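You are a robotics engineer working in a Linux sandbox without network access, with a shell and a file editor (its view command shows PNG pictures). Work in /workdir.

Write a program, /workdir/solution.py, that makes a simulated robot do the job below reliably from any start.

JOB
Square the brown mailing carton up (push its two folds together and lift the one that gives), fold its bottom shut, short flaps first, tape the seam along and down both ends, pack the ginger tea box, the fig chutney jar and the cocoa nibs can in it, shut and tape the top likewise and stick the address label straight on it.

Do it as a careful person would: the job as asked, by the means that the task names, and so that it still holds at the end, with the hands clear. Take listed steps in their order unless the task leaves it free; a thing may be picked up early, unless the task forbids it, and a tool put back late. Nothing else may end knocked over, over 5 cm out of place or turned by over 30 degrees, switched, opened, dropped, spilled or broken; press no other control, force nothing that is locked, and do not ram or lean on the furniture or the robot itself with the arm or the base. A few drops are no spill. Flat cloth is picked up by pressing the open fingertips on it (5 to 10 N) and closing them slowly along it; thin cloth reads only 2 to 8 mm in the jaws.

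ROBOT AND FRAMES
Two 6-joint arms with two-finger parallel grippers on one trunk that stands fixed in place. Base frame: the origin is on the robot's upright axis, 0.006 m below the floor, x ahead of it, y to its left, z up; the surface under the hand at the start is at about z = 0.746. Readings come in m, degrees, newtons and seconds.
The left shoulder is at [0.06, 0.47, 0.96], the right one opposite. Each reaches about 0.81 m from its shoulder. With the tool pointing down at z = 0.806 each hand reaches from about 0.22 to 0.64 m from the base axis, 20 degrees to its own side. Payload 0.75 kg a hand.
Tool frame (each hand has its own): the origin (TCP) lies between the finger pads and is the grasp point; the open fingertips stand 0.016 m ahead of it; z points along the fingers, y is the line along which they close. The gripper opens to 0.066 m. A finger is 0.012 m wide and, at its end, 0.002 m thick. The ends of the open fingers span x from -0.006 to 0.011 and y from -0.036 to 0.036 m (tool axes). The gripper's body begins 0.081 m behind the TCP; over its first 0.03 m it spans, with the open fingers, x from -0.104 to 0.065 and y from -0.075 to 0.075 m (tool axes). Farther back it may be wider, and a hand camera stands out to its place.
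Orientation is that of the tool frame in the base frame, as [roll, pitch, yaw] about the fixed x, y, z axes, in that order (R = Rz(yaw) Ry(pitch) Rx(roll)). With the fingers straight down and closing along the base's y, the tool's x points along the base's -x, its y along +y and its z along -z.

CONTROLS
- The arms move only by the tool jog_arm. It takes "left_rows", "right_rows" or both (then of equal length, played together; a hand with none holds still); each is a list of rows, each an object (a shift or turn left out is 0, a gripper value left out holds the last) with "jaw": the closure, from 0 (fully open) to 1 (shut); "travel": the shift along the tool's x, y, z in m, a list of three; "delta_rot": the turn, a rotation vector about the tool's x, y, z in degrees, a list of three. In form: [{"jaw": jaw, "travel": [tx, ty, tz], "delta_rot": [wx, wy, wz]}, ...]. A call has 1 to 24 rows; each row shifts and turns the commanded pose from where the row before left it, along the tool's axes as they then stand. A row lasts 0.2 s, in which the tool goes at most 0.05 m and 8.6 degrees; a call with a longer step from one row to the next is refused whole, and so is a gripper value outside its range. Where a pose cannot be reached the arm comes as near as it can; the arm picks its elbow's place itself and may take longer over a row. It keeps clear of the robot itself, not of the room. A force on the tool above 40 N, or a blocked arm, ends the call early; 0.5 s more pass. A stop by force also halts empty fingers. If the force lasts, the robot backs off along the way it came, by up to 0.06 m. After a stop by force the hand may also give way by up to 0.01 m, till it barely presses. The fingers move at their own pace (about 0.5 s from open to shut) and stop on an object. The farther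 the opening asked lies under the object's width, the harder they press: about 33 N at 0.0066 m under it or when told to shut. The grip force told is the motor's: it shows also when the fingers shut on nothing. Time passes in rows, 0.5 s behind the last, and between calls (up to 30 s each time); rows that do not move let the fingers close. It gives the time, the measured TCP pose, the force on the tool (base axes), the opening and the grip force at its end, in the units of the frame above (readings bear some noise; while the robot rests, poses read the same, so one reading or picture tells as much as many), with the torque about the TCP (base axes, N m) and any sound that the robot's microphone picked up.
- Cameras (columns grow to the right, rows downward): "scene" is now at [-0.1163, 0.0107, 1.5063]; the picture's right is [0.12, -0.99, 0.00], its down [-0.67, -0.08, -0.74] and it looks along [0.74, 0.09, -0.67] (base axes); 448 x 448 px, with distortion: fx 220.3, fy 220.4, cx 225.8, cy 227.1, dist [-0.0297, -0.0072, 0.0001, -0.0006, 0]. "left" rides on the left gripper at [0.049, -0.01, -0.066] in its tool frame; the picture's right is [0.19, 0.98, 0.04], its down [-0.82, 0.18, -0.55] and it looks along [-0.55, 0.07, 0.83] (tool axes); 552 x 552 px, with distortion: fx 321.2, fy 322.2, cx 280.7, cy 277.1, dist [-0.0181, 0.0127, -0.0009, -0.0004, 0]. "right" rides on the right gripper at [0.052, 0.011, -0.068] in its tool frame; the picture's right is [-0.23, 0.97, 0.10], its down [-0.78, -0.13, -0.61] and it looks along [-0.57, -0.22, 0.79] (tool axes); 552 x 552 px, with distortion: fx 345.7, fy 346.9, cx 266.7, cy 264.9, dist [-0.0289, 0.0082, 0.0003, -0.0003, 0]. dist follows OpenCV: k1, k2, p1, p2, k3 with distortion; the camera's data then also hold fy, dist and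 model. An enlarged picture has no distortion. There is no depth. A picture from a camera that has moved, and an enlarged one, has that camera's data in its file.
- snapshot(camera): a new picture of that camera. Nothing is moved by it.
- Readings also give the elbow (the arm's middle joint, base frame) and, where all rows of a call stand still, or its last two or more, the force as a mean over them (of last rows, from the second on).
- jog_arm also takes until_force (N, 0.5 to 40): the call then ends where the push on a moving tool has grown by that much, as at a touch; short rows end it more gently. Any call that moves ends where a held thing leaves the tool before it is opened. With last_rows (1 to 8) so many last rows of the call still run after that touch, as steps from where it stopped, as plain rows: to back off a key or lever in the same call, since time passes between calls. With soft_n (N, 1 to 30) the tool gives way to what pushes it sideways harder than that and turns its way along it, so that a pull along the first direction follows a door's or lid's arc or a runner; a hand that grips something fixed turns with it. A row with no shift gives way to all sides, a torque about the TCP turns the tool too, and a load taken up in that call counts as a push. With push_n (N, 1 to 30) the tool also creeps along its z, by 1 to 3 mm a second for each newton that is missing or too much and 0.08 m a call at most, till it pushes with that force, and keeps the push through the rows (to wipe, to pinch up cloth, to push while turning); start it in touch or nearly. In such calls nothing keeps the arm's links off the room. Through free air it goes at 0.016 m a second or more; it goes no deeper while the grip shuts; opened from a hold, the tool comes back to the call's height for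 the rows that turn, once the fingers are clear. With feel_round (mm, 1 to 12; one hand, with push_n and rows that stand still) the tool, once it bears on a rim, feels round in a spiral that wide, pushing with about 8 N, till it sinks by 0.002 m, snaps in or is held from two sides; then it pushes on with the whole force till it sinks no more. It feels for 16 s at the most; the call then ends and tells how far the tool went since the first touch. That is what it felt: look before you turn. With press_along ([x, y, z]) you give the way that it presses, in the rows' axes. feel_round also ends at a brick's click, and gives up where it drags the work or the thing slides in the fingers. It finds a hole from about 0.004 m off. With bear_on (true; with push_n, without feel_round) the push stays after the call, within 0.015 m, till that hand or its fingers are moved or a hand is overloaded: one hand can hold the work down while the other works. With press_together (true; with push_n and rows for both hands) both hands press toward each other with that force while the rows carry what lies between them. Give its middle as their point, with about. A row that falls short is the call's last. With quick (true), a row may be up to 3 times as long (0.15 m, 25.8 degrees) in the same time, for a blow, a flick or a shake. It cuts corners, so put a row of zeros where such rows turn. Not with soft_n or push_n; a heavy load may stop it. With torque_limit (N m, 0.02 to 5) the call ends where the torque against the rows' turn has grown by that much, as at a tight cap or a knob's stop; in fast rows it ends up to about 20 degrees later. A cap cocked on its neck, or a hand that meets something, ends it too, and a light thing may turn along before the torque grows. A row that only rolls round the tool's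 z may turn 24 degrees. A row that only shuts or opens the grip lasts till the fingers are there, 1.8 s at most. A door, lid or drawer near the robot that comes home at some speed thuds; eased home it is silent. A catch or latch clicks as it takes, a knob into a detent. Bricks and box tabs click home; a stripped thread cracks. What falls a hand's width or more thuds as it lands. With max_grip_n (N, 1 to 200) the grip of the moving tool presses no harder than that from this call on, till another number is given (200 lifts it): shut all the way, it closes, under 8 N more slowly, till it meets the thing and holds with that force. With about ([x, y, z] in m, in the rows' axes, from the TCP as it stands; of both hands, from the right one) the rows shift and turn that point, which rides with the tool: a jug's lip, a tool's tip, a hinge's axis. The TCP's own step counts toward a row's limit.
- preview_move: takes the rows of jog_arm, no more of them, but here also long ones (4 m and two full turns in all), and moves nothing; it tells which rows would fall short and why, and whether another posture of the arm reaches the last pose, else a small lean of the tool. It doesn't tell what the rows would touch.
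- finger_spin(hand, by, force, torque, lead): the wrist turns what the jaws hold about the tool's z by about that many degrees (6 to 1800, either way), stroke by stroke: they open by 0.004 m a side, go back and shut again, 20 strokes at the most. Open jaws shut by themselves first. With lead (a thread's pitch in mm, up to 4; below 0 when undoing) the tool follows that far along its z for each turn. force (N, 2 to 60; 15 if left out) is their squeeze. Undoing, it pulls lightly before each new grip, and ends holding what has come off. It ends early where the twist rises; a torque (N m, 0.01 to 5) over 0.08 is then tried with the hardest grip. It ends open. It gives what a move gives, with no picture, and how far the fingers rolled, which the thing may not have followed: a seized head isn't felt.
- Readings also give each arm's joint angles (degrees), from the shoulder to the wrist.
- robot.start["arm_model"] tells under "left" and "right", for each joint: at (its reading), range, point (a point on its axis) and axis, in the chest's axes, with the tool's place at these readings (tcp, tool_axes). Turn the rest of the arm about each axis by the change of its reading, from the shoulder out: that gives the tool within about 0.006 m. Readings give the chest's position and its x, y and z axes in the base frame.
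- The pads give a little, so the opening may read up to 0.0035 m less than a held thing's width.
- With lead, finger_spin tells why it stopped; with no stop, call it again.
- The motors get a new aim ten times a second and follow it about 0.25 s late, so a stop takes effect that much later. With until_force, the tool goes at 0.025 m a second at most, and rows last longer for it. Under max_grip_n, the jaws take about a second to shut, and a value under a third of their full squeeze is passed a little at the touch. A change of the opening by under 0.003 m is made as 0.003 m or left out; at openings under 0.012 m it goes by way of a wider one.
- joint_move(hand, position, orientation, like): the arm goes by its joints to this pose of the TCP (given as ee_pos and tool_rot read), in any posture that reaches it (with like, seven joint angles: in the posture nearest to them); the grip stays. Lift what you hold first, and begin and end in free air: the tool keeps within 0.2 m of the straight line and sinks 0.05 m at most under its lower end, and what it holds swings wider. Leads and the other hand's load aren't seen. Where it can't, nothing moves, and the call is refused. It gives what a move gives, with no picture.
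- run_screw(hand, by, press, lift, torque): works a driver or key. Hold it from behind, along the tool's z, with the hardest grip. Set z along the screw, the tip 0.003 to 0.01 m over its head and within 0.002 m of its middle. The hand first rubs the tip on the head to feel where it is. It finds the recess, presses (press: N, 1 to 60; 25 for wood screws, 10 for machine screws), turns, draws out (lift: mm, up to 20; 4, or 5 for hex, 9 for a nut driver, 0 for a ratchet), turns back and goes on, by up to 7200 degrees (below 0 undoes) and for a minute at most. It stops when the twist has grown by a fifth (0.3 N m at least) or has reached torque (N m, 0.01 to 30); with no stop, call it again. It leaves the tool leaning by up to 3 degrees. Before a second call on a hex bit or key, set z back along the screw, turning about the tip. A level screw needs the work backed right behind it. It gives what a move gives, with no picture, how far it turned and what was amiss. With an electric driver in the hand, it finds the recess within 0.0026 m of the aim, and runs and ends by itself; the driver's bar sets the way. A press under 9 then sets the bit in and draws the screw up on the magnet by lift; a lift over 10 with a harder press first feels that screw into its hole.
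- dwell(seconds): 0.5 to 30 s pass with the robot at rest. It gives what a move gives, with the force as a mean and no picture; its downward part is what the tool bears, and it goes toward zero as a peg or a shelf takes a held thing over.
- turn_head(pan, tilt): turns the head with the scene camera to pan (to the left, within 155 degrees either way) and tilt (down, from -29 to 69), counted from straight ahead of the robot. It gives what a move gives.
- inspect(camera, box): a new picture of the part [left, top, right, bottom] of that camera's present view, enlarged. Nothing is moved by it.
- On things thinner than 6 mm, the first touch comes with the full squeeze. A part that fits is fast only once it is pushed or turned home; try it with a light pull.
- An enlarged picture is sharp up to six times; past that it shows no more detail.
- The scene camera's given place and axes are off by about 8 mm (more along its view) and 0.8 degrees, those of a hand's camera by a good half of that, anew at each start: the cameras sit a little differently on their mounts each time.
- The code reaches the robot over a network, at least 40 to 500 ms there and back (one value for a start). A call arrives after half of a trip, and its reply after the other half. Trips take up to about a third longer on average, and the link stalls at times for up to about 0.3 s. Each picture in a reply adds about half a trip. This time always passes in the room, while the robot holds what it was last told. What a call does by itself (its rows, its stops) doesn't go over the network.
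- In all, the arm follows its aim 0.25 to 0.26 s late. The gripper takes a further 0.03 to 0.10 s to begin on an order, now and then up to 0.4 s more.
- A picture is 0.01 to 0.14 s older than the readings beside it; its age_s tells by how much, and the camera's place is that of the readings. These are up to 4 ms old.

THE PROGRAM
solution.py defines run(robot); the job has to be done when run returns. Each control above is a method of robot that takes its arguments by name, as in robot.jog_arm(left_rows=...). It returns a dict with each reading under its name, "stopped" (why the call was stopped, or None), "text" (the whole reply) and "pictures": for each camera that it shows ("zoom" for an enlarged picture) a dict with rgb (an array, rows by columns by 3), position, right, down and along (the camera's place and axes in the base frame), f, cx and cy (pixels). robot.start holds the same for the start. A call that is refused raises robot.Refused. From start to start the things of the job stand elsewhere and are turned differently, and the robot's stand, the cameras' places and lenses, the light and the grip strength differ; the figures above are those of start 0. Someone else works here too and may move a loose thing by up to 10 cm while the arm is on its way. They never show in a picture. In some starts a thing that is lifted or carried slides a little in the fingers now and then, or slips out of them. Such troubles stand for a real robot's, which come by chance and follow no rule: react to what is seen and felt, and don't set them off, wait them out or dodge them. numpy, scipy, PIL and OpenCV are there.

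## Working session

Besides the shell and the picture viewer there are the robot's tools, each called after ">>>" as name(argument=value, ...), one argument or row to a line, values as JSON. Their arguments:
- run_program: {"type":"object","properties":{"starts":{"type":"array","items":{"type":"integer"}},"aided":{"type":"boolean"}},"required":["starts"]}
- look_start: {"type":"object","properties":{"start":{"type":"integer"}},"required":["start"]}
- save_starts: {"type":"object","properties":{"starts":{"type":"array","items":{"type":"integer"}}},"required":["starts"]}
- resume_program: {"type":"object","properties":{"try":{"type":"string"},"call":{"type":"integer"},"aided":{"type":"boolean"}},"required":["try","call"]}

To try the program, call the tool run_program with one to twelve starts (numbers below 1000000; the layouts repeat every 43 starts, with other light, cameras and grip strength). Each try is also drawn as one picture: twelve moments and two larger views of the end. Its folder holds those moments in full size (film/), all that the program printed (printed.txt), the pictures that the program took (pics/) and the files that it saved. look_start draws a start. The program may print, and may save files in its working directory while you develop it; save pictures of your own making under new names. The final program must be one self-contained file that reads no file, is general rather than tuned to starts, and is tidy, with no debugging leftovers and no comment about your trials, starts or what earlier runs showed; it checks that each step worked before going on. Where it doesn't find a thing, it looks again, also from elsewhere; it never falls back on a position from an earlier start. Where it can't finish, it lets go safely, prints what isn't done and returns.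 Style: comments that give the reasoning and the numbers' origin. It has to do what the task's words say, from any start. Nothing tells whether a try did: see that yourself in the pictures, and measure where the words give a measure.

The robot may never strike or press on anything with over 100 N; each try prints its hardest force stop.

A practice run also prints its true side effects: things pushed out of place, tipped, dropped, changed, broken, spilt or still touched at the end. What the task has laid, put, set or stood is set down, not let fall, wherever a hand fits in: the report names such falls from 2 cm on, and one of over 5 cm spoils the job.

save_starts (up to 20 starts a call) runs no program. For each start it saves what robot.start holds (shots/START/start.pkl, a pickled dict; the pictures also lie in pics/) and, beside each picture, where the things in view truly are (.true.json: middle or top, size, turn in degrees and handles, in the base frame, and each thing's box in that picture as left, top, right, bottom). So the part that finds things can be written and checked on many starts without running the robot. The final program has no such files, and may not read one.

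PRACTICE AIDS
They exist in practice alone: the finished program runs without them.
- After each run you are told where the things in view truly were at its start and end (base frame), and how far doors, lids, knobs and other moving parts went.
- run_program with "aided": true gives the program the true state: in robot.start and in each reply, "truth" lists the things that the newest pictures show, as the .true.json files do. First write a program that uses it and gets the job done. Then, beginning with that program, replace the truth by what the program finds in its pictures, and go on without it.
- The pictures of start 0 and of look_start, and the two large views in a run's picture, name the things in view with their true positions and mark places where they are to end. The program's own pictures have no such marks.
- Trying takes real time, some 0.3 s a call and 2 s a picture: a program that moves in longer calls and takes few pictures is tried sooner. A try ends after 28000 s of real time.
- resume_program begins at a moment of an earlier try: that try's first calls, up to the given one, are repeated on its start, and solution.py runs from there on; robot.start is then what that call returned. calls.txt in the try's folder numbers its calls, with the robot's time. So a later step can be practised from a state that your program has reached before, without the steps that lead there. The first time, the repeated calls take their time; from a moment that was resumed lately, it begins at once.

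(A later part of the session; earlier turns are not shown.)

```bash
cd /workdir && sed -n 1,420p src/9_job.py
```

```text
# ----------------------------------------------------------------------------------- the job

class Job:
    """The steps. Each checks what it has done, and can be begun again after a Trouble."""

    def __init__(self, robot):
        self.rig = Rig(robot)
        self.scene = Scene(self.rig)
        self.left, self.right = self.rig.arms
        self.work = None        # the spot where the carton is to stand
        self.attempt = 0        # at the present step
        self.gun_home = None    # where the tape gun belongs
        self.feeder_home = None
        self.grasp = SAGGED     # the hand's pose in the gun's frame
        self.notches = 0        # by how many the gun presses harder than planned
        self.sealed = None      # the rim whose seam has been taped last
        self.pinch = None       # how the hand holds the label
        self.way_back = None    # down to where the thing in the hand came from
        self.cramped = NOTHING, ()      # the room that an arm has lacked, and the things that it was to touch there

    def stages(self):
        return [('calibrate the arms', self.scene.take_bearings), ('find the things', self.scene.survey),
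                ('square the carton up', self.square_up), ('stand it up', self.stand_up),
                ('fold the bottom shut', self.fold), ('tape the bottom', self.tape),
                ('lay the carton down', self.lay_down), ('set it upright', self.set_upright),
                *[(f'pack the {name}', self.pack) for name in PACKING],
                ('fold the top shut', self.fold), ('tape the top', self.tape),
                ('stick the label on', self.label), ('put the tape gun back', lambda: self.return_gun(self.gun_home))]

    def persist(self, step, tries=5):
        outer = self.attempt
        for attempt in range(tries):
            try:
                self.attempt = attempt
                if self.work:
                    self.tidy()
                return step()
            except Trouble as trouble:
                if attempt == tries - 1:
                    raise
                print(f'Trying again, as {trouble}.')
                self.let_go()
            finally:
                self.attempt = outer

    def tidy(self):
        """Sees to goods that have toppled, and to loose things that have come to be in the way."""
        scene, (room, touched), self.cramped = self.scene, self.cramped, (NOTHING, ())
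        for good in scene.goods:
            if good.upright:
                self.stand_again(good)
        moved = scene.goods_moved()
        self.clear(np.vstack([room, self.work.balls]), but=[
            *touched, *[thing for thing in (scene.gun, *scene.goods) if thing not in moved and not in_way(thing, room)]])

    def let_go(self):
        """Backs the hands off, puts what they hold back where it came from (except the label), and parks them."""
        for arm in self.rig.arms[::-1]:
            with contextlib.suppress(Trouble):
                self.rig.go(arm, arm.pose, above(arm.pose @ Pose(-.02 * Z), .04), step=.01)
                arm.anchored = False
                for _ in range(5):
                    if arm.clearance(arm.q, self.scene.blocks())[0] < .01:
                        self.rig.go(arm, above(arm.aim @ Pose(-.008 * Z), .02), step=.01)
        for arm in self.rig.arms:
            for _ in range(3):
                with contextlib.suppress(Trouble):
                    if arm.weight and arm.width > .003:
                        self.put_down(arm, *self.way_back)
                    elif arm.weight:
                        arm.hold()
                    self.scene.park(arm)
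                    break

    def enter(self, arm, ways, width=None, touched=(), enough=AMPLE):
        """Chooses one of the ways, which may touch the things `touched`, and goes to its start."""
        scene = self.scene
        choice = arm.choose(ways, BODY + scene.blocks(*touched), enough=enough, width=width)
        if choice.margin < -.004 - .002 * self.attempt:     # the balls round the arm are generous
            if choice.margin < -.006:
                free = arm.choose(ways, BODY + scene.blocks(*touched, scene.gun, *scene.goods), width=width)
                self.cramped = swept_by(arm, free.path, width), touched
            raise Trouble(f'the {arm.side} hand has no room or no reach for its way')
        scene.travel(arm, choice.path[0], width)
        return choice.way

    def enter_carton(self, arm, ways, width=None, enough=AMPLE):
        return self.enter(arm, self.scene.carton.pose @ ways, width, [self.scene.carton], enough)

    def hover(self, arm, thing, ways):
        """Goes to the start of one of the ways (in a thing's frame) and has another look, as someone
        may have moved it or its neighbours meanwhile. Gives the way that it has chosen."""
        for slack in (.015, .02, .03, .03):     # the cameras may also just differ
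            planned = thing.pose
            way = self.enter(arm, planned @ ways, WIDE, [thing], .01)
            self.scene.find(thing, arm)
            if not self.scene.goods_moved(thing) and apart(planned, thing.pose) < slack:
                if norm(arm.aim.p - way[0].p) > .001:       # it has made way for the scene camera
                    self.enter(arm, [way], WIDE, [thing])
                return planned.inverse() @ way
        raise Trouble(f'the {thing.name} does not stay in one place')

    def pick(self, arm, good, grasps):
        for _ in range(2):      # it may still be moved while the hand comes down
            way = self.hover(arm, good, descents(grasps))
            self.rig.go(arm, good.pose @ way[1], step=.012)
            seen = self.scene.look(good, good.pose, arm=arm)
            if seen.quality > FAINT and apart(seen.pose, good.pose) < .015:
                break
        grasp, way, half = as_held(good, way[-1]), good.pose @ way, good.blocks()[0][1]
        self.rig.go(arm, way[-1], step=.012)
        self.grip(arm, good, good.seen.width, 12)
        balls = np.array([(x, 0, z, half[1]) for x in (half[1] - half[0], half[0] - half[1]) for z in (.02, .04)])
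        arm.hold(carried(balls, grasp), 1)
        self.way_back = good, [way]
        self.rig.go(arm, *way[1::-1], step=.015)
        return grasp

    def grip(self, arm, thing, width, force):
        if arm.pose.p[2] > arm.aim.p[2] + .012:
            raise Trouble(f'a finger has come down on top of the {thing.name}')
        self.rig.jaws(arm, 0, force)
        if not .7 * width < arm.width < 1.2 * width:
            self.rig.jaws(arm, WIDE)
            raise Trouble(f'the jaws did not close on the {thing.name}')

    def put_down(self, arm, thing, ways, gap=.03, into=None):
        """Sets what the hand holds down along one of the ways, with a light push so that it does
        not fall, opens by `gap` and comes back. Gives the hand's pose down there."""
        way = self.enter(arm, ways, touched=[thing, into], enough=.008)
        if into:
            self.make_sure()
        self.rig.go(arm, *way[1:-1], way[-1].shifted(ZERO, -Z * (1 + arm.weight)), step=.009)
        if arm.width < .01:
            raise Trouble(f'the {thing.name} has slipped out of the hand')
        self.rig.jaws(arm, arm.width + gap)
        arm.hold()
        self.rig.go(arm, above(way[-1], .02), *[pose for pose in way[::-1] if pose.p[2] > way[-1].p[2] + .05], step=.015)
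        return way[-1]

    def feel_down(self, arm):
        """Lowers the hand in small steps till it follows no more: a picture tells a height only to 0.01 m."""
        for _ in range(14):
            height = arm.height
            self.rig.go(arm, above(arm.aim, -.0025))
            if arm.height > height - .001:
                break
        return arm.aim

    def draw_out(self, box):
        """Where the robot's plate leaves no room for a finger beside the box, slides it out with the
        fingertips on its top. It goes mostly lengthwise, as it would tip across its width."""
        def room(move):
            return distance_to(blocks, points_in(box.blocks(box.pose.shifted(move)))).min()

        for force in range(1, 7):
            if distance_to(BASE, box.pose @ lattice((0,), (-.068, .068), (.07,))).min() > 0:
                return
            blocks, inward = BODY + self.scene.blocks(box), -np.sign(box.pose.R[0, 1])
            ways = descents([touching((0, .008 * inward, box.seen.height + .012), tool(yaw, tilt))
                             for tilt in (0, 10, -10) for yaw in (90, -90)])
            arm = max(self.rig.arms, key=lambda arm: arm.choose(box.pose @ ways, blocks, width=WIDE).margin)
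            self.scene.park(self.rig.other(arm))
            way, before = self.hover(arm, box, ways), box.pose
            move = max(lattice((-.065, .065), (-.035, 0, .035), (0,)) @ before.R.T, key=room)
            self.rig.go(arm, *before @ way[1:], step=.01)
            hand = self.feel_down(arm)
            self.rig.go(arm, hand.shifted(ZERO, -force * Z), hand.shifted(move, 2 * unit(move) - force * Z),
                        hand.shifted(move), *[pose.shifted(move) for pose in before @ way[1::-1]], step=.008)
            box.seen.pose = before.shifted(move)
            self.scene.find(box, arm)
        raise Trouble(f'the {box.name} does not come away from the robot')

    def carrier(self, good, places, kinds=None):
        """The hand, and which of the `kinds` of grasps, that can best take an article to one of the
        places, the earlier in the list the better."""
        def ways(grasp):
            return descents([place @ grasp for place in places])

        blocks, plans = BODY + self.scene.blocks(good), [SimpleNamespace(margin=-1)]
        for arm, grasps in itertools.product(self.rig.arms, kinds or [goods_grasps(good, tilt) for tilt in (0, 18, 32)]):
            pick = arm.choose(good.pose @ descents(grasps), blocks, width=WIDE, enough=.01)
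            if pick.margin > -.003 * self.attempt and places:
                options = ways(as_held(good, good.pose.inverse() @ pick.way[-1]))
                put = arm.choose(options, blocks, enough=.008, width=WIDE)
                plans.append(SimpleNamespace(margin=min(pick.margin, put.margin, .008) - 1e-5 * options.index(put.way),
                                             arm=arm, grasps=grasps, ways=ways))
        return max(plans, key=lambda plan: plan.margin)

    def carry(self, good, plan):
        if plan.margin < -.015:
            raise Trouble(f'no hand can move the {good.name}')
        scene = self.scene
        scene.park(self.rig.other(plan.arm))
        grasp = self.pick(plan.arm, good, plan.grasps)
        place = self.put_down(plan.arm, good, plan.ways(grasp)) @ grasp.inverse()
        if place.R[2, 2] < .5:      # it has been stood up
            scene.replace(good, good.upright)
            good, place = good.upright, Pose((*(place @ grasp.p)[:2], scene.table))
        good.seen.pose = place
        scene.find(good, plan.arm)

    def stand_again(self, good):
        """Takes a toppled jar or can leaning one way, and stands it up by leaning the other way.
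        If it lies the wrong way round for that, it is first laid crosswise between the arms."""
        def uprighting():
            on_foot = Pose((-good.seen.width / 2, 0, good.seen.height / 2), turn('y', 90))
            return self.carrier(good, [place @ on_foot for place in places],
                                [toppled_grasps(good, tilt, [180 * (tilt < 0)]) for tilt in (-40, -30, 50)])

        places = places_for(self.scene, good, NOTHING, self.work.pose)
        if uprighting().margin < -.002:
            self.carry(good, self.carrier(good, [standing(place.p, yaw) for place in midway(places) for yaw in (90, -90)],
                                          [toppled_grasps(good, tilt) for tilt in (0, 20, -20, 40, -40)]))
        self.carry(good, uprighting())

    def bring(self, good, keep_clear=NOTHING, waiting=()):
        """Takes an article to a free place outside the balls `keep_clear`. If it is hemmed in, it has to wait
        till its nearest neighbour is gone; if neither hand reaches both places, it is set down between them."""
        def distance(other):
            return 1 if other in (good, *waiting) else norm(other.pose.p - good.pose.p)

        if good.turned:
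            self.draw_out(good)
        places = places_for(self.scene, good, keep_clear, self.work.pose)
        plan, neighbour = self.carrier(good, places), min(self.scene.goods, key=distance)
        if plan.margin < .002 and distance(neighbour) < .12:
            self.bring(neighbour, np.vstack([keep_clear, (*good.pose.p, .09)]), (good, *waiting))
            return self.bring(good, keep_clear, waiting)
        if plan.margin < -.002:
            self.carry(good, self.carrier(good, midway(places_for(self.scene, good, NOTHING, self.work.pose))))
            plan = self.carrier(good, places)
        self.carry(good, plan)

    def clear(self, balls, but=()):
        """Moves the loose things that are among the balls; a second round is for those that come there meanwhile."""
        scene = self.scene
        if in_way(scene.gun, balls) and scene.gun not in but:
            place = place_for_gun(scene, balls)
            self.take_gun()
            self.lay_gun(place)
        for good in 2 * sorted(scene.goods, key=lambda good: -good.pose.p[1]):
            if in_way(good, balls) and good not in but:
                self.bring(good, balls)

    def drag(self, goal, force):
        """Slides the flat carton, with a hand near each fold. If the left one does not reach it
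        yet, the right one brings the left fold nearer, by 0.08 m at a time, as it cannot steer alone."""
        scene, here, end = self.scene, self.scene.carton.pose, goal
        ways = {self.left: dragging([.03 - END], [0], ((0, 20), (20, 35), (20, 48), (10, 58))),
                self.right: dragging((.17, .12), (0, .04, .1))}
        path = here.inverse() @ sliding(here, goal)
        ways = {arm: [[high, low, *[spot @ low for spot in path], path[-1] @ high] for high, low in options]
                for arm, options in ways.items()}
        if self.left.choose(here @ ways[self.left], BODY + scene.blocks(scene.carton), width=0).margin < 0:
            ways = {self.right: dragging((.05 - END, 0, SIDE), [0])}
            move = goal @ (-END * X) - here @ (-END * X)
            end = here.shifted(unit(move) * min(.08, norm(move)))
            scene.park(self.left)
        hands = {arm: here.inverse() @ self.enter_carton(arm, options, 0, .008)[1] for arm, options in ways.items()}
        if not scene.moved(scene.carton, .012) and not scene.goods_moved():
            self.rig.trace({arm: [here @ above(pose, .015), here @ pose] for arm, pose in hands.items()}, .012)
            pull = 3 * unit(end.p - here.p) - force * Z
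            self.rig.trace({arm: [(spot @ pose).shifted(ZERO, pull) for spot in sliding(here, end)]
                            + [end @ pose, end @ above(pose, .09)] for arm, pose in hands.items()}, .012)
            scene.carton.seen.pose = end
        if self.left not in hands:
            scene.park(self.right)
        scene.find(scene.carton)

    def shove_feeder(self, goal):
        """It is so heavy that the robot's force limit may end a push early."""
        scene, feeder = self.scene, self.scene.feeder
        for _ in range(4):
            scene.find(feeder)
            distance = (feeder.pose.inverse() @ goal.p)[0]
            if abs(distance) < .02:
                return
            arm = self.left if distance > 0 else self.right
            choice = arm.choose(feeder.pose @ shoving(distance), BODY + scene.blocks(feeder, *scene.goods), width=WIDE)
            path = [(*pose.p, .08) for pose in feeder.pose.toward(goal, (.5, 1))]
            self.clear(np.vstack([swept_by(arm, choice.path, WIDE), path, self.work.balls]))
            scene.park(self.rig.other(arm))
            self.rig.go(arm, *self.enter(arm, [choice.way], WIDE, [feeder])[1:], step=.004)
            scene.park(arm)
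            feeder.seen.pose @= Pose(X * distance)
        raise Trouble('the label feeder does not slide')

    def make_sure(self):
        """A look at the carton when the hands have come. They hide much of it, so small differences mean nothing."""
        if self.scene.moved(self.scene.carton, .03):
            raise Trouble('the carton has been moved')

    def raised(self):
        return getattr(self.scene.carton.seen, 'skew', FLAT)

    def make_room(self):
        """Clears the way and slides the flat carton till it can be opened. Ends with the hands
        over its folds, and gives their ways."""
        scene = self.scene
        if not self.work:
            self.feeder_home, self.work = scene.feeder.pose, plan_work(scene)
        if self.work.feeder is not self.feeder_home:
            self.persist(lambda: self.shove_feeder(self.work.feeder))
        for count in range(9):
            # Once it is partly raised, sliding would press it flat again.
            spot = opening_spot(scene, .005 + .002 * count + .0005 * (self.raised() - FLAT))
            self.clear(np.vstack([spot.balls, self.work.balls]))
            if spot.pose is not scene.carton.pose:
                self.drag(spot.pose, min(7 + count, 11))
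                continue
            ways = [self.enter_carton(arm, [way], WIDE) for arm, way in zip(self.rig.arms, opening())]
            if not scene.moved(scene.carton, .012) and not scene.goods_moved():
                return ways
        raise Trouble('the carton does not come to where it can be opened')

    def expect(self, state):
        """Checks that the carton has come into a new state. Away from where the hands have left it,
        other edges may mimic that state, so there the old one has to fit worse."""
        scene = self.scene
        seen = scene.sight(state)
        if seen.quality > SURE and apart(seen.pose, state.pose) < .04:
            scene.carton, state.seen = state, seen
            return
        if state.model is scene.carton.model or scene.sight(scene.carton).quality < max(seen.quality, FAINT):
            scene.carton = state
        scene.find(scene.carton)
        if scene.carton is not state:
            raise Trouble('the carton has stayed as it was')

    def lying(self, pose, near):
        return Thing('carton', lying_carton, lying_room, pose, 20, skew=(70, 105), near=(near, near))

    def standing(self, pose, rim, **folds):
        folds = folds or dict.fromkeys(('left', 'right', 'near', 'far'), (-15, 15))
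        return Thing('carton', standing_carton, standing_room, pose, 20, rim=(rim, rim), skew=(72, 102), **folds)

    def square_up(self):
        rig, scene = self.rig, self.scene
        scene.find(scene.carton)
        ways = self.make_room()
        frame, hands = scene.carton.pose, functools.partial(raising, tilt=(33, 25, 40)[self.attempt % 3])
        start = max(FLAT, self.raised() - 1.5)
        scene.carton.sizes['skew'] = FLAT, 95     # should it slip, it stays partly raised
        rig.both(frame @ [hands(start, gap=.008)], step=.01)
        # The left hand gives way a little, so that its joints' friction helps it to hold.
        touch, frame = frame @ Pose(X * .004), frame @ Pose(X * -.002)
        rig.both([touch @ hands(start, 3), frame @ hands(start, SQUEEZE)], step=.003)
        rig.both(frame @ [hands(angle, SQUEEZE) for angle in (2.3, 3, 4, 5, 6, 8, *np.linspace(10, 102.5, 38)) if angle > start])
        rig.go(self.left, *ways[0][-2:])
        # Card springs back by some 45 degrees, so it is bent past square by as much.
        rig.go(self.right, *[frame @ hands(angle, SQUEEZE)[1] for angle in np.linspace(105, 134, 12)])
        rig.call('dwell', seconds=4)
        back = [frame @ hands(angle)[1].shifted(X * WIDTH * (cos(125) - cos(134))) for angle in range(125, 80, -5)]
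        rig.go(self.right, *back, back[-1].shifted(frame.R @ (.05, 0, .06)))
        self.expect(self.lying(frame @ Pose(X * .015), -TUBE))

    def roll(self, roll, result):
        """Takes the carton between the hands, rolls it over and sets it down as the Thing `result`."""
        rig, scene = self.rig, self.scene
        before, after, angle = roll
        seen = scene.carton.seen
        lean = X * cos(seen.skew) * (before.p[2] if scene.carton.model is lying_carton else before.p[1])
        ways = rolling(seen.pose @ before.shifted(lean), result.pose @ after, angle)
        pairs = [*zip(*[self.enter(*choice, [scene.carton]) for choice in zip(rig.arms, ways, (WIDE, 0))])]
        self.make_sure()
        rig.both(pairs[1:2])
        rig.both(pairs[2:3], step=.005)
        rig.both(pairs[3:-3], step=.015)
        rig.both(pairs[-3:-1], step=.007)
        rig.both(pairs[-1:])
        self.expect(result)

    def stand_up(self):
        self.roll(STAND_UP, self.standing(self.work.pose, BOTTOM_UP))

    def lay_down(self):
        self.roll(LAY_DOWN, self.lying(self.work.pose @ ON_ITS_SIDE, -WALL / 2))

    def set_upright(self):
        self.roll(SET_UPRIGHT, self.standing(self.work.pose, UPRIGHT))

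    def settle(self, slack):
        """Slides the standing carton back to its spot if it has strayed, which also squares it."""
        seen = self.scene.carton.seen
        if apart(seen.pose, self.work.pose) > slack or abs(seen.skew - 90) > 6:
            result, axis = copy.deepcopy(self.scene.carton), Pose(Z * (seen.rim - .028))
            result.seen.pose = self.work.pose
            self.roll((axis, axis, 0), result)

    def see_flaps(self):
        scene = self.scene
        scene.carton = self.standing(scene.carton.pose, scene.carton.seen.rim, near=(-15, 90), far=(-15, 90))
        scene.find(scene.carton)
        return scene.carton.seen

    def fold_three(self, frame, rim):
        """Both short flaps at once, so that their pushes cancel. The right hand then wedges them
        down while the left one folds the near flap, which locks them."""
        rig, left, right = self.rig, self.left, self.right
        folder, _ = (frame.R.T @ self.enter_carton(arm, ways, WIDE, .01)[0].R for arm, ways in zip(rig.arms, folding(rim)))
        self.make_sure()
        rig.both(zip(*frame @ [sweeping(short_flap, rim, -1, folder), sweeping(short_flap, rim, 1, WEDGE)]))
        rig.go(right, *frame @ [wedging(rim, -.001, (-2, 0, -1.5)), wedging(rim, .016, -2.5 * Z)], step=.004)
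        off = short_flap(rim, -1, folder, 60, .02)
        rig.go(left, *frame @ [short_flap(rim, -1, folder, 80), off], step=.01)
        rig.go(left, *frame @ [off.shifted((-.04, 0, .06)), *sweeping(long_flap, rim, -1, folder)], width=0)
        rig.jaws(right, .04)
        rig.go(right, *frame @ [wedging(rim, -.095), wedging(rim, -.11).shifted(.06 * X)])
        rig.go(left, *frame @ closing(long_flap, rim, -1, folder)[::-1])

    def fold_far_flap(self, frame, rim):
        """It takes some 5 N, more than friction holds the carton with, so the right hand backs it."""
        rig, left, right = self.rig, self.left, self.right
        far, near = (self.enter_carton(*choice, .01) for choice in zip(rig.arms, folding(rim)[2:], (0, WIDE)))
        flap = long_flap, rim, 1, frame.R.T @ far[0].R
        rig.go(right, *near[1:])
        rig.jaws(right, BACKING_JAWS, 12)
        rig.go(left, *frame @ (sweeping(*flap) + closing(*flap)[::-1]))
        rig.go(left, left.aim.shifted(frame.R @ (-.08, 0, .02)))
```

```bash
cd /workdir && sed -n 420,641p src/9_job.py
```

```text
        rig.go(left, left.aim.shifted(frame.R @ (-.08, 0, .02)))
        rig.jaws(right, WIDE)
        rig.go(right, *near[::-1])
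        with contextlib.suppress(Trouble):      # this only frees the view
            rig.go(right, near[0].shifted(frame.R @ (.13, .04, .06)))

    def fold(self):
        self.see_flaps()
        self.settle(.015)
        before = self.scene.carton.seen
        if before.near < 30:
            self.fold_three(before.pose, before.rim)
        self.fold_far_flap(before.pose, before.rim)
        # Once folded, the far flap is seen edge on and may be missed; it has given way if the carton has not.
        after = self.see_flaps()
        if after.near < 30 or after.far < 30 and apart(before.pose, after.pose) > .025:
            raise Trouble('the carton has slid away from under the fingers')

    def take_gun(self):
        gun, right = self.scene.gun, self.right
        way = self.hover(right, gun, gun_ways())
        way, self.gun_home = gun.pose @ way, self.gun_home or gun.pose
        self.rig.go(right, above(way[-1], .04), way[-1], step=.012)
        # Under the full grip it would stop somewhere short of sagging all the way.
        self.grip(right, gun, .022, 16)
        self.hold_gun(SAGGED)
        self.rig.go(right, *way[-2::-1], step=.012)
        self.rig.jaws(right, 0)

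    def lay_gun(self, place):
        self.gauge_gun()
        self.put_down(self.right, self.scene.gun, laying(place, self.grasp), WIDE)
        self.scene.gun.seen.pose = place
        self.scene.find(self.scene.gun, self.right)

    def return_gun(self, place):
        gun = self.scene.gun
        if not len(self.right.load):
            self.scene.find(gun)
            if apart(gun.pose, place) < .035:
                return
            self.take_gun()
        self.lay_gun(place)
        if apart(gun.pose, place) > .035:
            raise Trouble('the tape gun is not back in its place')

    def hold_gun(self, grasp):
        self.grasp, self.way_back = grasp, (self.scene.gun, laying(self.scene.gun.pose, grasp))
        self.right.hold(carried(GUN_BALLS, grasp), 3.4, grasp.inverse() @ ROLL, grasp.inverse() @ ROLLER, .23)

    def gauge_gun(self):
        """Measures how the gun sits in the jaws, holding it so that the camera looks across them."""
        scene, right = self.scene, self.right
        self.enter(right, [[standing((x, y, scene.table + z), yaw) @ Pose(R=turn('y', slope) @ turn('x', 90)) @ self.grasp]
                           for slope, yaw, z, y, x in lattice((112, 100), (-70, -85), (.3, .42), (-.5, -.42), (.4, .45))],
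                   touched=[scene.gun])
        outline = Outline(held_gun, right.pose @ self.grasp.inverse() @ IN_JAWS, x=.03, y=.035, yaw=20, flex=6)
        seen = outline.fit([scene.zoom(outline.extent)])
        if seen.quality > .45:      # the hand hides much of it
            self.hold_gun(IN_JAWS @ seen.pose.inverse() @ right.pose)

    def roll_tape(self, run, sound='rip', anew=False):
        """Takes the gun through a run, and tells whether the tape was heard. It sticks only where the
        roller bears on it, with a rip every 20 mm or so. Failing that, presses a notch harder
        from here on: at the run's end, which lays the slack tape too, or all `anew`."""
        def harder(pose):
            more = self.notches * unit(pose.push)
            return pose.shifted(.0012 * more, pose.push + .4 * more)

        for self.notches in range(self.notches, self.notches + 5):
            since = len(self.rig.sounds)
            self.rig.go(self.right, *map(harder, run), step=.005)
            if any(word in self.rig.sounds[since:] for word in (sound, 'snap')):
                return True
            run = run if anew else run[-1:]
        return False

    def lay_strip(self):
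        """Tells whether the strip was heard to run in one piece up the right wall and along the seam."""
        rig, scene, left, right = self.rig, self.scene, self.left, self.right
        frame, rim = scene.carton.pose, scene.carton.seen.rim
        way = self.enter_carton(left, straddling(rim), WIDE)
        self.make_sure()
        rig.go(left, *way[1:], step=.008)
        # The tape takes only near the seam, and the gun may twist off it to either side.
        seam = frame @ Pose(Y * (0, .007, -.007)[self.attempt % 3])
        options = [taping(seam, rim, self.grasp, slope) for slope in (34, 36, 38, 40)]
        ways = [*map(joined, options)]
        runs = options[ways.index(self.enter(right, ways, touched=[scene.carton, scene.gun], enough=-.003))]
        rig.go(right, runs['near'][1], step=.012)
        self.notches = 0
        begun = self.roll_tape(runs['right end'], anew=True) and self.roll_tape(runs['right edge'])
        rig.sounds = ''
        if not (begun and self.roll_tape(runs['right seam'])):
            raise Trouble('the tape does not stick')
        # The tape holds the flaps by now, so the left hand can get out of its path.
        rig.go(left, above(left.aim, .04).shifted(frame.R @ (-.04, 0, 0)))
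        rig.go(left, *self.enter_carton(left, cornering(rim), 0, .006)[1:], step=.008)
        rig.ease(left)
        checks, heights = zip(*[(self.roll_tape([pose]), right.height) for pose in runs['left seam']])
        # The roller drops by 15 mm or more as it leaves the top.
        for pose in runs['left edge']:
            if right.height > heights[-2] - .009:
                rig.go(right, pose, step=.005)
        whole = all(checks) and 'snap' not in rig.sounds
        # This way round the gun has up to 10 degrees of play in the jaws. The hand takes that up
        # by turning, till the roller is felt to bear; less will do where the tape is heard.
        play = 0
        for pose, firm in zip(runs['left end'], (2.4, 3.6, 3.6)):
            rig.sounds = ''
            for play in np.arange(play, 12, 1.5):
                rig.go(right, Pose(pose.p, pose.R @ turn('z', -play), pose.push), step=.005)
                if right.felt(frame.R @ X) > (1.2 if rig.sounds else firm):
                    break
        if not rig.sounds.endswith('snap'):
            self.roll_tape(runs['cut'], 'snap')
        rig.go(right, *runs['away'], step=.012)
        rig.go(left, above(left.aim, .05))
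        return whole

    def tape(self):
        def reach(frame):
            return self.right.choose([joined(taping(frame, rim, self.grasp))], BODY).margin

        scene, rim = self.scene, self.see_flaps().rim
        if self.attempt in (1, 2) and reach(self.work.pose) < -.004:     # the gun sat farther out in the jaws than planned
            self.work.pose @= Pose(X * .008)
        self.settle(.025 if reach(scene.carton.pose) > 0 else .005)
        self.take_gun()
        self.gauge_gun()
        if self.grasp.p[2] > SAGGED.p[2] + .012:
            raise Trouble('the gun has slid out to the fingertips')
        if self.lay_strip():
            self.sealed = rim
        scene.carton = Thing('carton', taped_carton, taped_room, scene.carton.pose, 20, rim=(rim, rim), skew=(82, 98))
        self.persist(functools.partial(self.return_gun, scene.gun.pose if scene.goods else self.gun_home))
        scene.park(self.left)
        scene.find(scene.carton)
        # A further strip adds to the ones before; it is not worth it for the last few millimetres.
        if self.sealed != rim or scene.taped_down() < .046 - .004 * self.attempt:
            raise Trouble('the tape does not run along the seam and down both ends')

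    def pack(self):
        scene, right = self.scene, self.right
        good = scene.goods[0]
        self.settle(.035)
        if good.turned:
            self.draw_out(good)
        grasps = packing_grasps(good)
        if right.choose(good.pose @ descents(grasps), BODY + scene.blocks(good), width=WIDE).margin < .002:
            self.bring(good)
        scene.park(self.left)
        grasp = self.pick(right, good, grasps)
        self.put_down(right, good, scene.carton.pose @ packing(good.name, grasp), .008, scene.carton)
        scene.goods.remove(good)
        scene.find(scene.carton)

    def take_label(self):
        rig, scene, left = self.rig, self.scene, self.left
        carton, feeder = scene.carton, scene.feeder

        def margin(choice):
            spot, pinch = choice
            others = BODY + scene.blocks(carton, feeder)
            # The hand comes down past the carton's left end, and the lightest touch would shift it.
            take = left.choose(feeder.pose @ peeling(pinch), others + carton.blocks(spot @ Pose(X * -.008)), width=LABEL_JAWS)
            put = left.choose(spot @ [labelling(pinch)], others + feeder.blocks(), width=0)
            return min(.008, take.margin, put.margin) - .003 * (spot is not carton.pose)

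        scene.park(left)
        if self.work.feeder is not self.feeder_home:    # back, but a little short, as the carton stands close by
            self.persist(lambda: self.shove_feeder(self.feeder_home @ Pose(X * -.015)))
        scene.find(feeder)
        aside = [carton.pose @ Pose(shift) for shift in lattice((.012, .025), (0, -.02), (0,)) if self.attempt % 2 == 0]
        spot, self.pinch = max(itertools.product([carton.pose, *aside], PINCHES), key=margin)
        if spot in aside:
            self.work.pose = spot
            self.settle(0)
        way = self.enter(left, feeder.pose @ peeling(self.pinch), LABEL_JAWS, [feeder], .004)
        rig.go(left, *way[1:3], step=.006)
        rig.jaws(left, 0)
        rig.go(left, *way[3:], step=.005)
        left.hold(LABEL_BALLS)

    def label(self):
        rig, scene, left, right = self.rig, self.scene, self.left, self.right
        if not len(left.load):
            self.take_label()
        way, frame = self.enter_carton(left, [labelling(self.pinch)]), scene.carton.pose
        if scene.look(scene.feeder, scene.feeder.pose).quality > SURE:      # its outline includes the label
            left.hold()
            raise Trouble('the label has stayed on the feeder')
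        self.enter_carton(right, [[dabbing(.11, .09), dabbing(-.05)]], .045)
        self.make_sure()
        rig.go(left, *way[1:4], step=.004)
        rig.go(right, *frame @ [dabbing(.01, .03), dabbing(.01, .01), dabbing(.01)], step=.008)
        rig.go(left, above(way[3], .005), width=.014)
        left.hold()
        rig.go(left, *way[4:], step=.006)
        # Stroking would take the light carton along, so the label is dabbed down.
        rig.go(right, *frame @ [dabbing(x, height) for x in (.01, .03, .048, -.01, -.03, -.048) for height in (.01, 0, .01)],
               step=.008)
        for arm in (right, left):
            scene.park(arm)
        scene.find(scene.carton)
        place = scene.carton.pose @ LABEL_PLACE
        seen = scene.look(Thing('label', label, None, place, 20), place, .03, 20)
        if seen.quality < SURE or abs(seen.pose.yaw - scene.carton.pose.yaw) > 6:
            raise Trouble('the label is not to be seen straight on the carton')


def run(robot):
    job = Job(robot)
    stages = job.stages()
    try:
        while stages:
            job.persist(stages[0][1])
            del stages[0]
        print('The carton is packed, taped and labelled.')
    except Trouble as trouble:
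        job.let_go()
        print(f'Stopped, as {trouble}. Not done: {", ".join(name for name, _ in stages)}.')
```

```bash
cd /workdir && cat src/2_arms.py
```

```text
# -------------------------------------------------------------------------------------- arms

# The chain of the arm model: the upper arm is cranked, and the three wrist axes meet in a point.
UPPER_ARM, CRANK, FOREARM, HAND = .3058, 11.24, .3, .1998
JOINT_LOW = vec(-175, -104, 2, -175, -105, -175)
JOINT_HIGH = vec(175, 70, 160, 175, 126, 175)
# How the soft joints lag behind their motors' aim: stiffness (N m / rad), the angle that
# friction holds back, and per m of lever of the arm's own weight, the droop and further friction.
STIFFNESS = vec(150, 265, 227, 78, 37, 10)
FRICTION = vec(.19, .25, .46, .24, .26, .2)
DROOP, DRAG = vec(0, 2, 1.25, 5, 3, 0), vec(0, 1.4, 0, 0, 0, 0)

# The fingers end in an edge along the tool's x: its middle, and its corners on the hand's slim
# and bulky sides. Then the back of a shut finger, 0.02 m from its end.
TIP, HEEL, TOE = vec(.003, 0, .016), vec(.009, 0, .016), vec(-.003, 0, .016)
KNUCKLE = vec(.005, .011, -.004)
WIDE, AMPLE = .066, .02
NOTHING = np.zeros((0, 4))
# The hand as balls (x, y, z, radius): the rail, the camera, the housing on the bulky side with
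# its bracket, the motor. Then one finger, with y counted outwards from its pad.
HAND_BALLS = np.array([(.002, y, -.086, .027) for y in (-.055, -.028, 0, .028, .055)] + [
    (.052, 0, -.08, .022), (-.09, 0, -.118, .035), (-.045, 0, -.12, .025),
    (0, 0, -.125, .036), (0, 0, -.165, .04), (0, 0, -.2, .045)])
FINGER_BALLS = np.array([(.003, .002, .011, .005), (.003, .005, -.004, .01),
                         (.003, .009, -.025, .016), (.002, .01, -.052, .026)])
# The robot's own plate with the foot of each arm on it, and then the mast of its head.
BASE = [block(Pose(), (-.2, -.61, .75), (.182, .61, .835))] + [
    block(Pose((.06, y, .8)), (-half, -half, 0), (half, half, height))
    for y in (.47, -.47) for half, height in ((.075, .12), (.055, .19))]
BODY = BASE + [block(Pose(), (-.3, -.1, .8), (-.02, .1, 1.65))]


class Arm:
    """One arm: its kinematics, its bulk and what its motors were last told."""

    def __init__(self, side):
        self.side = side
        sign = 1 if side == 'left' else -1
        self.mirror = vec(-sign, 1, 1, -sign, 1, -sign)
        self.told = Pose((.06, .47 * sign, .96))
        self.read = np.zeros(6)         # the last readings
        self.motors = np.zeros(6)       # the angles that the motors aim at
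        self.anchored = False           # whether these are known for sure
        self.q = np.zeros(6)            # the true angles that this is meant to give
        self.slide = np.zeros(6)        # which way each joint last moved, -1 to 1
        self.push = ZERO
        self.width = WIDE               # the jaws' opening as read
        self.correct()
        self.hold()

    def correct(self, offset=0, foot=Pose(), seat=Pose()):
        """Notes the true angles less the readings, and how the arm and its camera truly sit."""
        self.offset, self.shoulder, self.seat = offset, self.told @ foot, seat

    def hold(self, balls=NOTHING, weight=0, middle=ZERO, point=TIP, give=0):
        """Notes what the hand carries (tool frame), the point with which it then pushes, and how
        far a push twists it between the jaws (rad / N m); the other way round it wedges tight."""
        self.load, self.weight, self.middle, self.point, self.give = balls, weight, middle, point, give

    def links(self, q):
        """Elbow, wrist, the tool's axes and the six joint axes, for one posture or many."""
        waist = self.shoulder.R @ turn('z', q[..., 0])
        elbow = self.shoulder.p + waist @ turn('y', q[..., 1] + CRANK) @ Z * UPPER_ARM
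        fore = waist @ turn('y', q[..., 1] + q[..., 2]) @ turn('z', q[..., 3])
        R = fore @ turn('y', q[..., 4]) @ turn('z', q[..., 5])
        axes = np.stack([waist @ Z, waist @ Y, waist @ Y, fore @ Z, fore @ Y, R @ Z], -2)
        return elbow, elbow + fore @ Z * FOREARM, R, axes

    def pose_at(self, q):
        _, wrist, R, _ = self.links(q)
        return Pose(wrist + R @ Z * HAND, R)

    @property
    def aim(self):
        """Where the hand is meant to be."""
        return self.pose_at(self.q).shifted(ZERO, self.push)

    @property
    def pose(self):
        """Where the hand is."""
        return self.pose_at(self.read + self.offset)

    @property
    def height(self):
        """Of the point with which it pushes."""
        return (self.pose @ self.point)[2]

    def as_told(self, q):
        """The pose that the robot itself takes these angles to give."""
        return self.told @ self.shoulder.inverse() @ self.pose_at(q)

    def camera(self, told, read):
        """Where the hand's camera truly was, from its told place at these readings."""
        return self.pose_at(read + self.offset) @ self.as_told(read).inverse() @ told @ self.seat

    def travel_left(self, q):
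        motors = q - self.offset
        return np.minimum(motors - JOINT_LOW, JOINT_HIGH - motors).min(-1)

    def solve(self, poses, bend):
        """The postures along a way, elbow up and with the wrist bent to the side `bend` (1 or -1).
        With them, how far the way keeps from a stretched arm, a joint's end and a straight wrist
        (where two joints whirl), on the scale of a clearance: 2 mm for a degree."""
        R = self.shoulder.R.T @ np.array([pose.R for pose in poses])
        x, y, z = (self.shoulder.inverse() @ np.array([pose.p for pose in poses]) - R[..., 2] * HAND).T
        span = np.sqrt(x * x + y * y + z * z)
        slope, waist = atan2(np.hypot(x, y), z), atan2(y, x)
        upper, lower = (np.degrees(np.arccos(np.clip((a * a + span * span - b * b) / (2 * a * span), -1, 1)))
                        for a, b in ((UPPER_ARM, FOREARM), (FOREARM, UPPER_ARM)))
        W = turn('y', -slope - lower) @ turn('z', -waist) @ R
        q = np.column_stack([waist, slope - upper - CRANK, upper + lower + CRANK,
                             atan2(bend * W[:, 1, 2], bend * W[:, 0, 2]),
                             bend * atan2(np.hypot(W[:, 0, 2], W[:, 1, 2]), W[:, 2, 2]),
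                             atan2(bend * W[:, 2, 1], -bend * W[:, 2, 0])])
        leap = np.abs(np.diff(q, axis=0)).max(initial=0)
        angle = min(self.travel_left(q).min() - 2, .7 * (np.abs(q[:, 4]).min() - 4), 130 - leap)
        return q, min(.002 * angle, .595 - span.max())

    def balls(self, q, width=None, load=None):
        """Middles and radii of the balls round the load, fingers, hand, forearm and upper arm."""
        elbow, wrist, R, _ = self.links(np.atleast_2d(q))
        finger = FINGER_BALLS + vec(0, (self.width if width is None else width) / 2, 0, 0)
        hand = np.vstack([self.load if load is None else load,
                          finger, finger * vec(1, -1, 1, 1), HAND_BALLS])
        along = np.linspace(.2, 1, 5)[:, None]
        middles = [wrist[:, None] + (hand[:, :3] + Z * HAND) @ R.transpose(0, 2, 1),
                   wrist[:, None] + (elbow - wrist)[:, None] * along,
                   elbow[:, None] + (self.shoulder.p - elbow)[:, None] * along[:3]]
        return np.concatenate(middles, 1), np.r_[hand[:, 3], np.full(8, .045)]

    def clearance(self, q, blocks, other=None, **bulk):
        """For each posture, the gap to the blocks, to the other arm and to its own links."""
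        middles, radii = self.balls(q, **bulk)
        # The last eleven balls are the wrist and the links: four adjoin the hand, and one the foot.
        gap = (distance_to(blocks, middles) - radii)[:, :-1].min(1)
        pairs = [(middles[:, :-11], radii[:-11], middles[:, -7:], radii[-7:] - .01)]
        if other:
            pairs.append((middles, radii, *other.balls(other.q)))
        for a, ra, b, rb in pairs:
            apart = np.sqrt(((a[:, :, None] - b[:, None]) ** 2).sum(-1)) - ra[:, None] - rb
            gap = np.minimum(gap, apart.min((1, 2)))
        return gap

    def choose(self, ways, blocks, other=None, enough=AMPLE, **bulk):
        """Of several ways (lists of poses) the first with enough to spare in reach and room, or else
        the one with the most: its margin, the way and its postures."""
        best = None
        for way in ways:
            options = [self.solve(way, bend) for bend in (1, -1)]
            for path, margin in sorted(options, key=lambda option: np.abs(option[0][0] - self.q).max()):
                if best is None or margin > best.margin:
                    margin = min(margin, self.clearance(path, blocks, other, **bulk).min(), AMPLE)
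                    if best is None or margin > best.margin:
                        best = SimpleNamespace(margin=margin, way=way, path=path)
            if best.margin >= enough:
                break
        return best

    def lag(self, q, push):
        """By how much the joints rest short of their motors' aim."""
        elbow, wrist, R, axes = self.links(q)
        origins = np.array([self.shoulder.p, self.shoulder.p, elbow, wrist, wrist, wrist])
        pushing, bearing = (np.cross(axes, wrist + R @ (Z * HAND + point) - origins) @ force
                            for point, force in ((self.point, push), (self.middle, Z * self.weight)))
        flex = (pushing + bearing) / STIFFNESS + vec(0, 0, 0, 0, 0, self.give * max(pushing[5], 0))
        lever = (np.outer([1.6, 1.6, 0, 0, 0, 0], elbow - self.shoulder.p)
                 + np.outer([1.2, 1.2, 1.2, 0, 0, 0], wrist - elbow) + R @ Z * .05)
        lever = np.cross(axes, lever) @ Z
        return np.degrees(flex) + DROOP * lever + (FRICTION + DRAG * abs(lever)) * self.slide

    def felt(self, direction):
        """The push that way, by the lag of the last joint: it is the softest, with the least friction."""
        free, pushing = (self.lag(self.q, push)[5] for push in (ZERO, direction))
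        return (self.motors[5] - self.read[5] - free) / (pushing - free)

    def lead(self, q, push):
        """Notes the next posture and gives the motors' aim that makes up for the joints' lag."""
        # Friction takes its full value within a tenth of a degree.
        self.slide = np.clip(self.slide + 10 * (q - self.q), -1, 1)
        self.q, self.push = q, push
        return q - self.offset + self.lag(q, push)

    def row(self, motors):
        """The jog_arm row that takes the commanded pose on to these angles."""
        step = self.pose_at(self.motors).inverse() @ self.pose_at(motors)
        self.motors = motors
        return {'travel': step.p.tolist(), 'delta_rot': twist_of(step.R).tolist()}

    def rows_between(self, a, b):
        """How many rows a step takes, a little under jog_arm's 0.05 m and 8.6 degrees each."""
        step = self.pose_at(a).inverse() @ self.pose_at(b)
        return max(norm(step.p) / .045, norm(twist_of(step.R)) / 7.8, np.abs(b - a).max() / 9)

    def restart(self):
        """After a stop, the robot commands about the pose that it has measured."""
        self.motors, self.q = self.read, self.read + self.offset
        self.slide, self.push, self.anchored = np.zeros(6), ZERO, False


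class Rig:
    """Moves the two arms."""

    def __init__(self, robot):
        self.robot = robot
        self.arms = self.left, self.right = Arm('left'), Arm('right')
        self.sounds = ''
        self.dice = np.random.default_rng(0)
        self.note(robot.start)
        for arm in self.arms:
            arm.restart()

    def other(self, arm):
        return self.right if arm is self.left else self.left

    def note(self, reply):
        for arm in self.arms:
            if arm.side + '_joint angles' in reply:
                arm.read = np.delete(reply[arm.side + '_joint angles'], 2) * arm.mirror
                arm.width = reply[arm.side + '_grip_width']
        self.sounds += ''.join(line for line in reply['text'].splitlines() if 'heard' in line)
        return reply

    def call(self, control, **arguments):
        try:
            return self.note(getattr(self.robot, control)(**arguments))
        except self.robot.Refused as refusal:
            raise Trouble(f'{control} was refused: {refusal}') from None

    def anchor(self, arm):
        """Rows are relative; a joint_move on the spot makes the commanded pose a known one.
        Close by the other arm it is refused, and has to wait."""
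        motors = arm.read + arm.lag(arm.read + arm.offset, ZERO)
        pose, q = arm.as_told(motors), arm.read + arm.offset
        with contextlib.suppress(Trouble):
            self.call('joint_move', hand=arm.side, position=pose.p.tolist(),
                      orientation=Rotation.from_matrix(pose.R).as_euler('xyz', degrees=True).tolist(),
                      like=np.insert(motors * arm.mirror, 2, 0).tolist())
            arm.motors, arm.q, arm.push, arm.anchored = motors, q, ZERO, True

    def play(self, paths, width=None, **options):
        """Plays {arm: [(posture, push), ...]} together, an entry a row where the limits allow."""
        rows = {arm: [] for arm in paths}
        for entries in zip(*paths.values()):
            legs = [(arm, arm.motors, arm.lead(*entry)) for arm, entry in zip(paths, entries)]
            parts = 1 + int(max(arm.rows_between(a, b) for arm, a, b in legs))
            for arm, a, b in legs:
                rows[arm] += [arm.row(a + (b - a) * (k + 1) / parts) for k in range(parts)]
        if width is not None:
            for arm in paths:
                rows[arm][0]['jaw'] = float(np.clip(1 - width / WIDE, 0, 1))
        for first in range(0, max(map(len, rows.values())), 24):
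            reply = self.call('jog_arm', **options,
                              **{arm.side + '_rows': rows[arm][first:first + 24] for arm in paths})
            if reply['stopped']:
                for arm in paths:
                    arm.restart()
                raise Trouble(f'a move was stopped: {reply["stopped"]}')
            if 'out of reach' in reply['text']:
                break
        if 'out of reach' in reply['text'] or any(np.abs(arm.read - arm.motors).max() > 25 for arm in paths):
            for arm in paths:
                arm.restart()
                self.anchor(arm)
            raise Astray('an arm could not follow its way')

    def trace(self, ways, step=.02, width=None):
        """Takes {arm: [pose, ...]} along straight lines, in step; `step` is the way per row."""
        lines = {arm: [arm.aim] for arm in ways}
        for poses in zip(*ways.values()):
            legs = [(lines[arm][-1], pose) for arm, pose in zip(ways, poses)]
            # A turn counts like the way of a point 0.15 m out; a push grows by 3 N a row at most.
            count = 1 + int(max(max(norm(b.p - a.p) / step, norm(b.push - a.push) / 3,
                                    norm(twist_of(a.R.T @ b.R)) / min(6, 380 * step))
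                                for a, b in legs))
            for arm, (a, b) in zip(ways, legs):
                lines[arm] += a.toward(b, np.arange(1, count + 1) / count)
        paths = {}
        for arm, line in lines.items():
            path, margin = arm.solve(line, np.sign(arm.q[4]))
            if margin < -.006:
                raise Trouble(f'the {arm.side} arm cannot reach along its way')
            paths[arm] = [(q, pose.push) for q, pose in zip(path, line)][1:]
        self.play(paths, width)

    def go(self, arm, *poses, **how):
        self.trace({arm: poses}, **how)

    def both(self, pairs, **how):
        self.trace(dict(zip(self.arms, zip(*pairs))), **how)

    def jaws(self, arm, width, force=200):
        self.play({arm: [(arm.q, arm.push)]}, width, max_grip_n=force)

    def ease(self, arm):
        """Stops making up for the elbow's friction: on a stretched arm it reads as half of the 40 N that end a move."""
        arm.slide[2] = 0
        self.play({arm: [(arm.q, arm.push)]})

    def route(self, arm, goal, blocks):
        """A clear path by the joints: straight, or else by way of one raised posture near each end."""
        def line(a, b):
            return np.linspace(a, b, 2 + int(np.abs((b - a) * vec(2, 2, 2, 1, 1, 1)).max() / 5))

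        def gaps(path):
            return arm.clearance(path, blocks, self.other(arm))

        # Keep 2.5 cm off everything; near an end that is closer, no closer than that end.
        ends = np.array([arm.q, goal])
        end_gaps = gaps(ends) - .003

        def clear(a, b):
            path = line(a, b)
            from_ends = np.abs(path[:, None] - ends).max(-1)
            return (gaps(path) > np.minimum(.025, (end_gaps + .0007 * from_ends).min(1))).all()

        if clear(*ends):
            return list(ends)
        exits = [[end] for end in ends]
        for spread in (6, 12, 20, 30, 45):
            for end, found in zip(ends, exits):
                for _ in range(10):
                    via = end + spread * (self.dice.normal(size=6) * vec(1, .5, .7, 1, 1, 1)
                                          - vec(0, 1, 0, 0, 0, 0))
                    if arm.travel_left(via) > 5 and via[2] > 25 and via[1] > -50 and clear(end, via):
                        found.append(via)
            ways = sorted(([arm.q, a, b, goal] for a, b in itertools.product(*exits)),
                          key=lambda way: norm(np.diff(way, axis=0), axis=1).sum())
            for way in ways[:20] + ways[20::1 + len(ways) // 40]:
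                if clear(way[1], way[2]):
                    return way
        raise Trouble(f'the {arm.side} arm finds no clear way')

    def travel(self, arm, goal, blocks, width=None, tries=3):
        """Takes the arm to a posture through free air, easing in and out; slower with a load."""
        if len(arm.load) and width is not None:
            raise Trouble(f'the {arm.side} hand is not free')
        if not arm.anchored:
            self.anchor(arm)
        corners = self.route(arm, goal, blocks)
        fine = np.vstack([np.linspace(a, b, 8) for a, b in zip(corners, corners[1:])])
        length = np.cumsum([0] + [arm.rows_between(a, b) for a, b in zip(fine, fine[1:])])
        time = np.linspace(0, 1, 3 + int(length[-1] * (2.2 if len(arm.load) else 1.4)))[1:]
        done = (time - np.sin(2 * np.pi * time) / 20) * length[-1]
        path = np.column_stack([ramp(done, length, joint) for joint in fine.T])
        try:
            self.play({arm: [(q, ZERO) for q in path]}, width)
        except Astray:
            # Where the wrist passes through straight, the robot may lose track; go on from there.
            if tries == 1:
                raise
            self.travel(arm, goal, blocks, width, tries - 1)
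```

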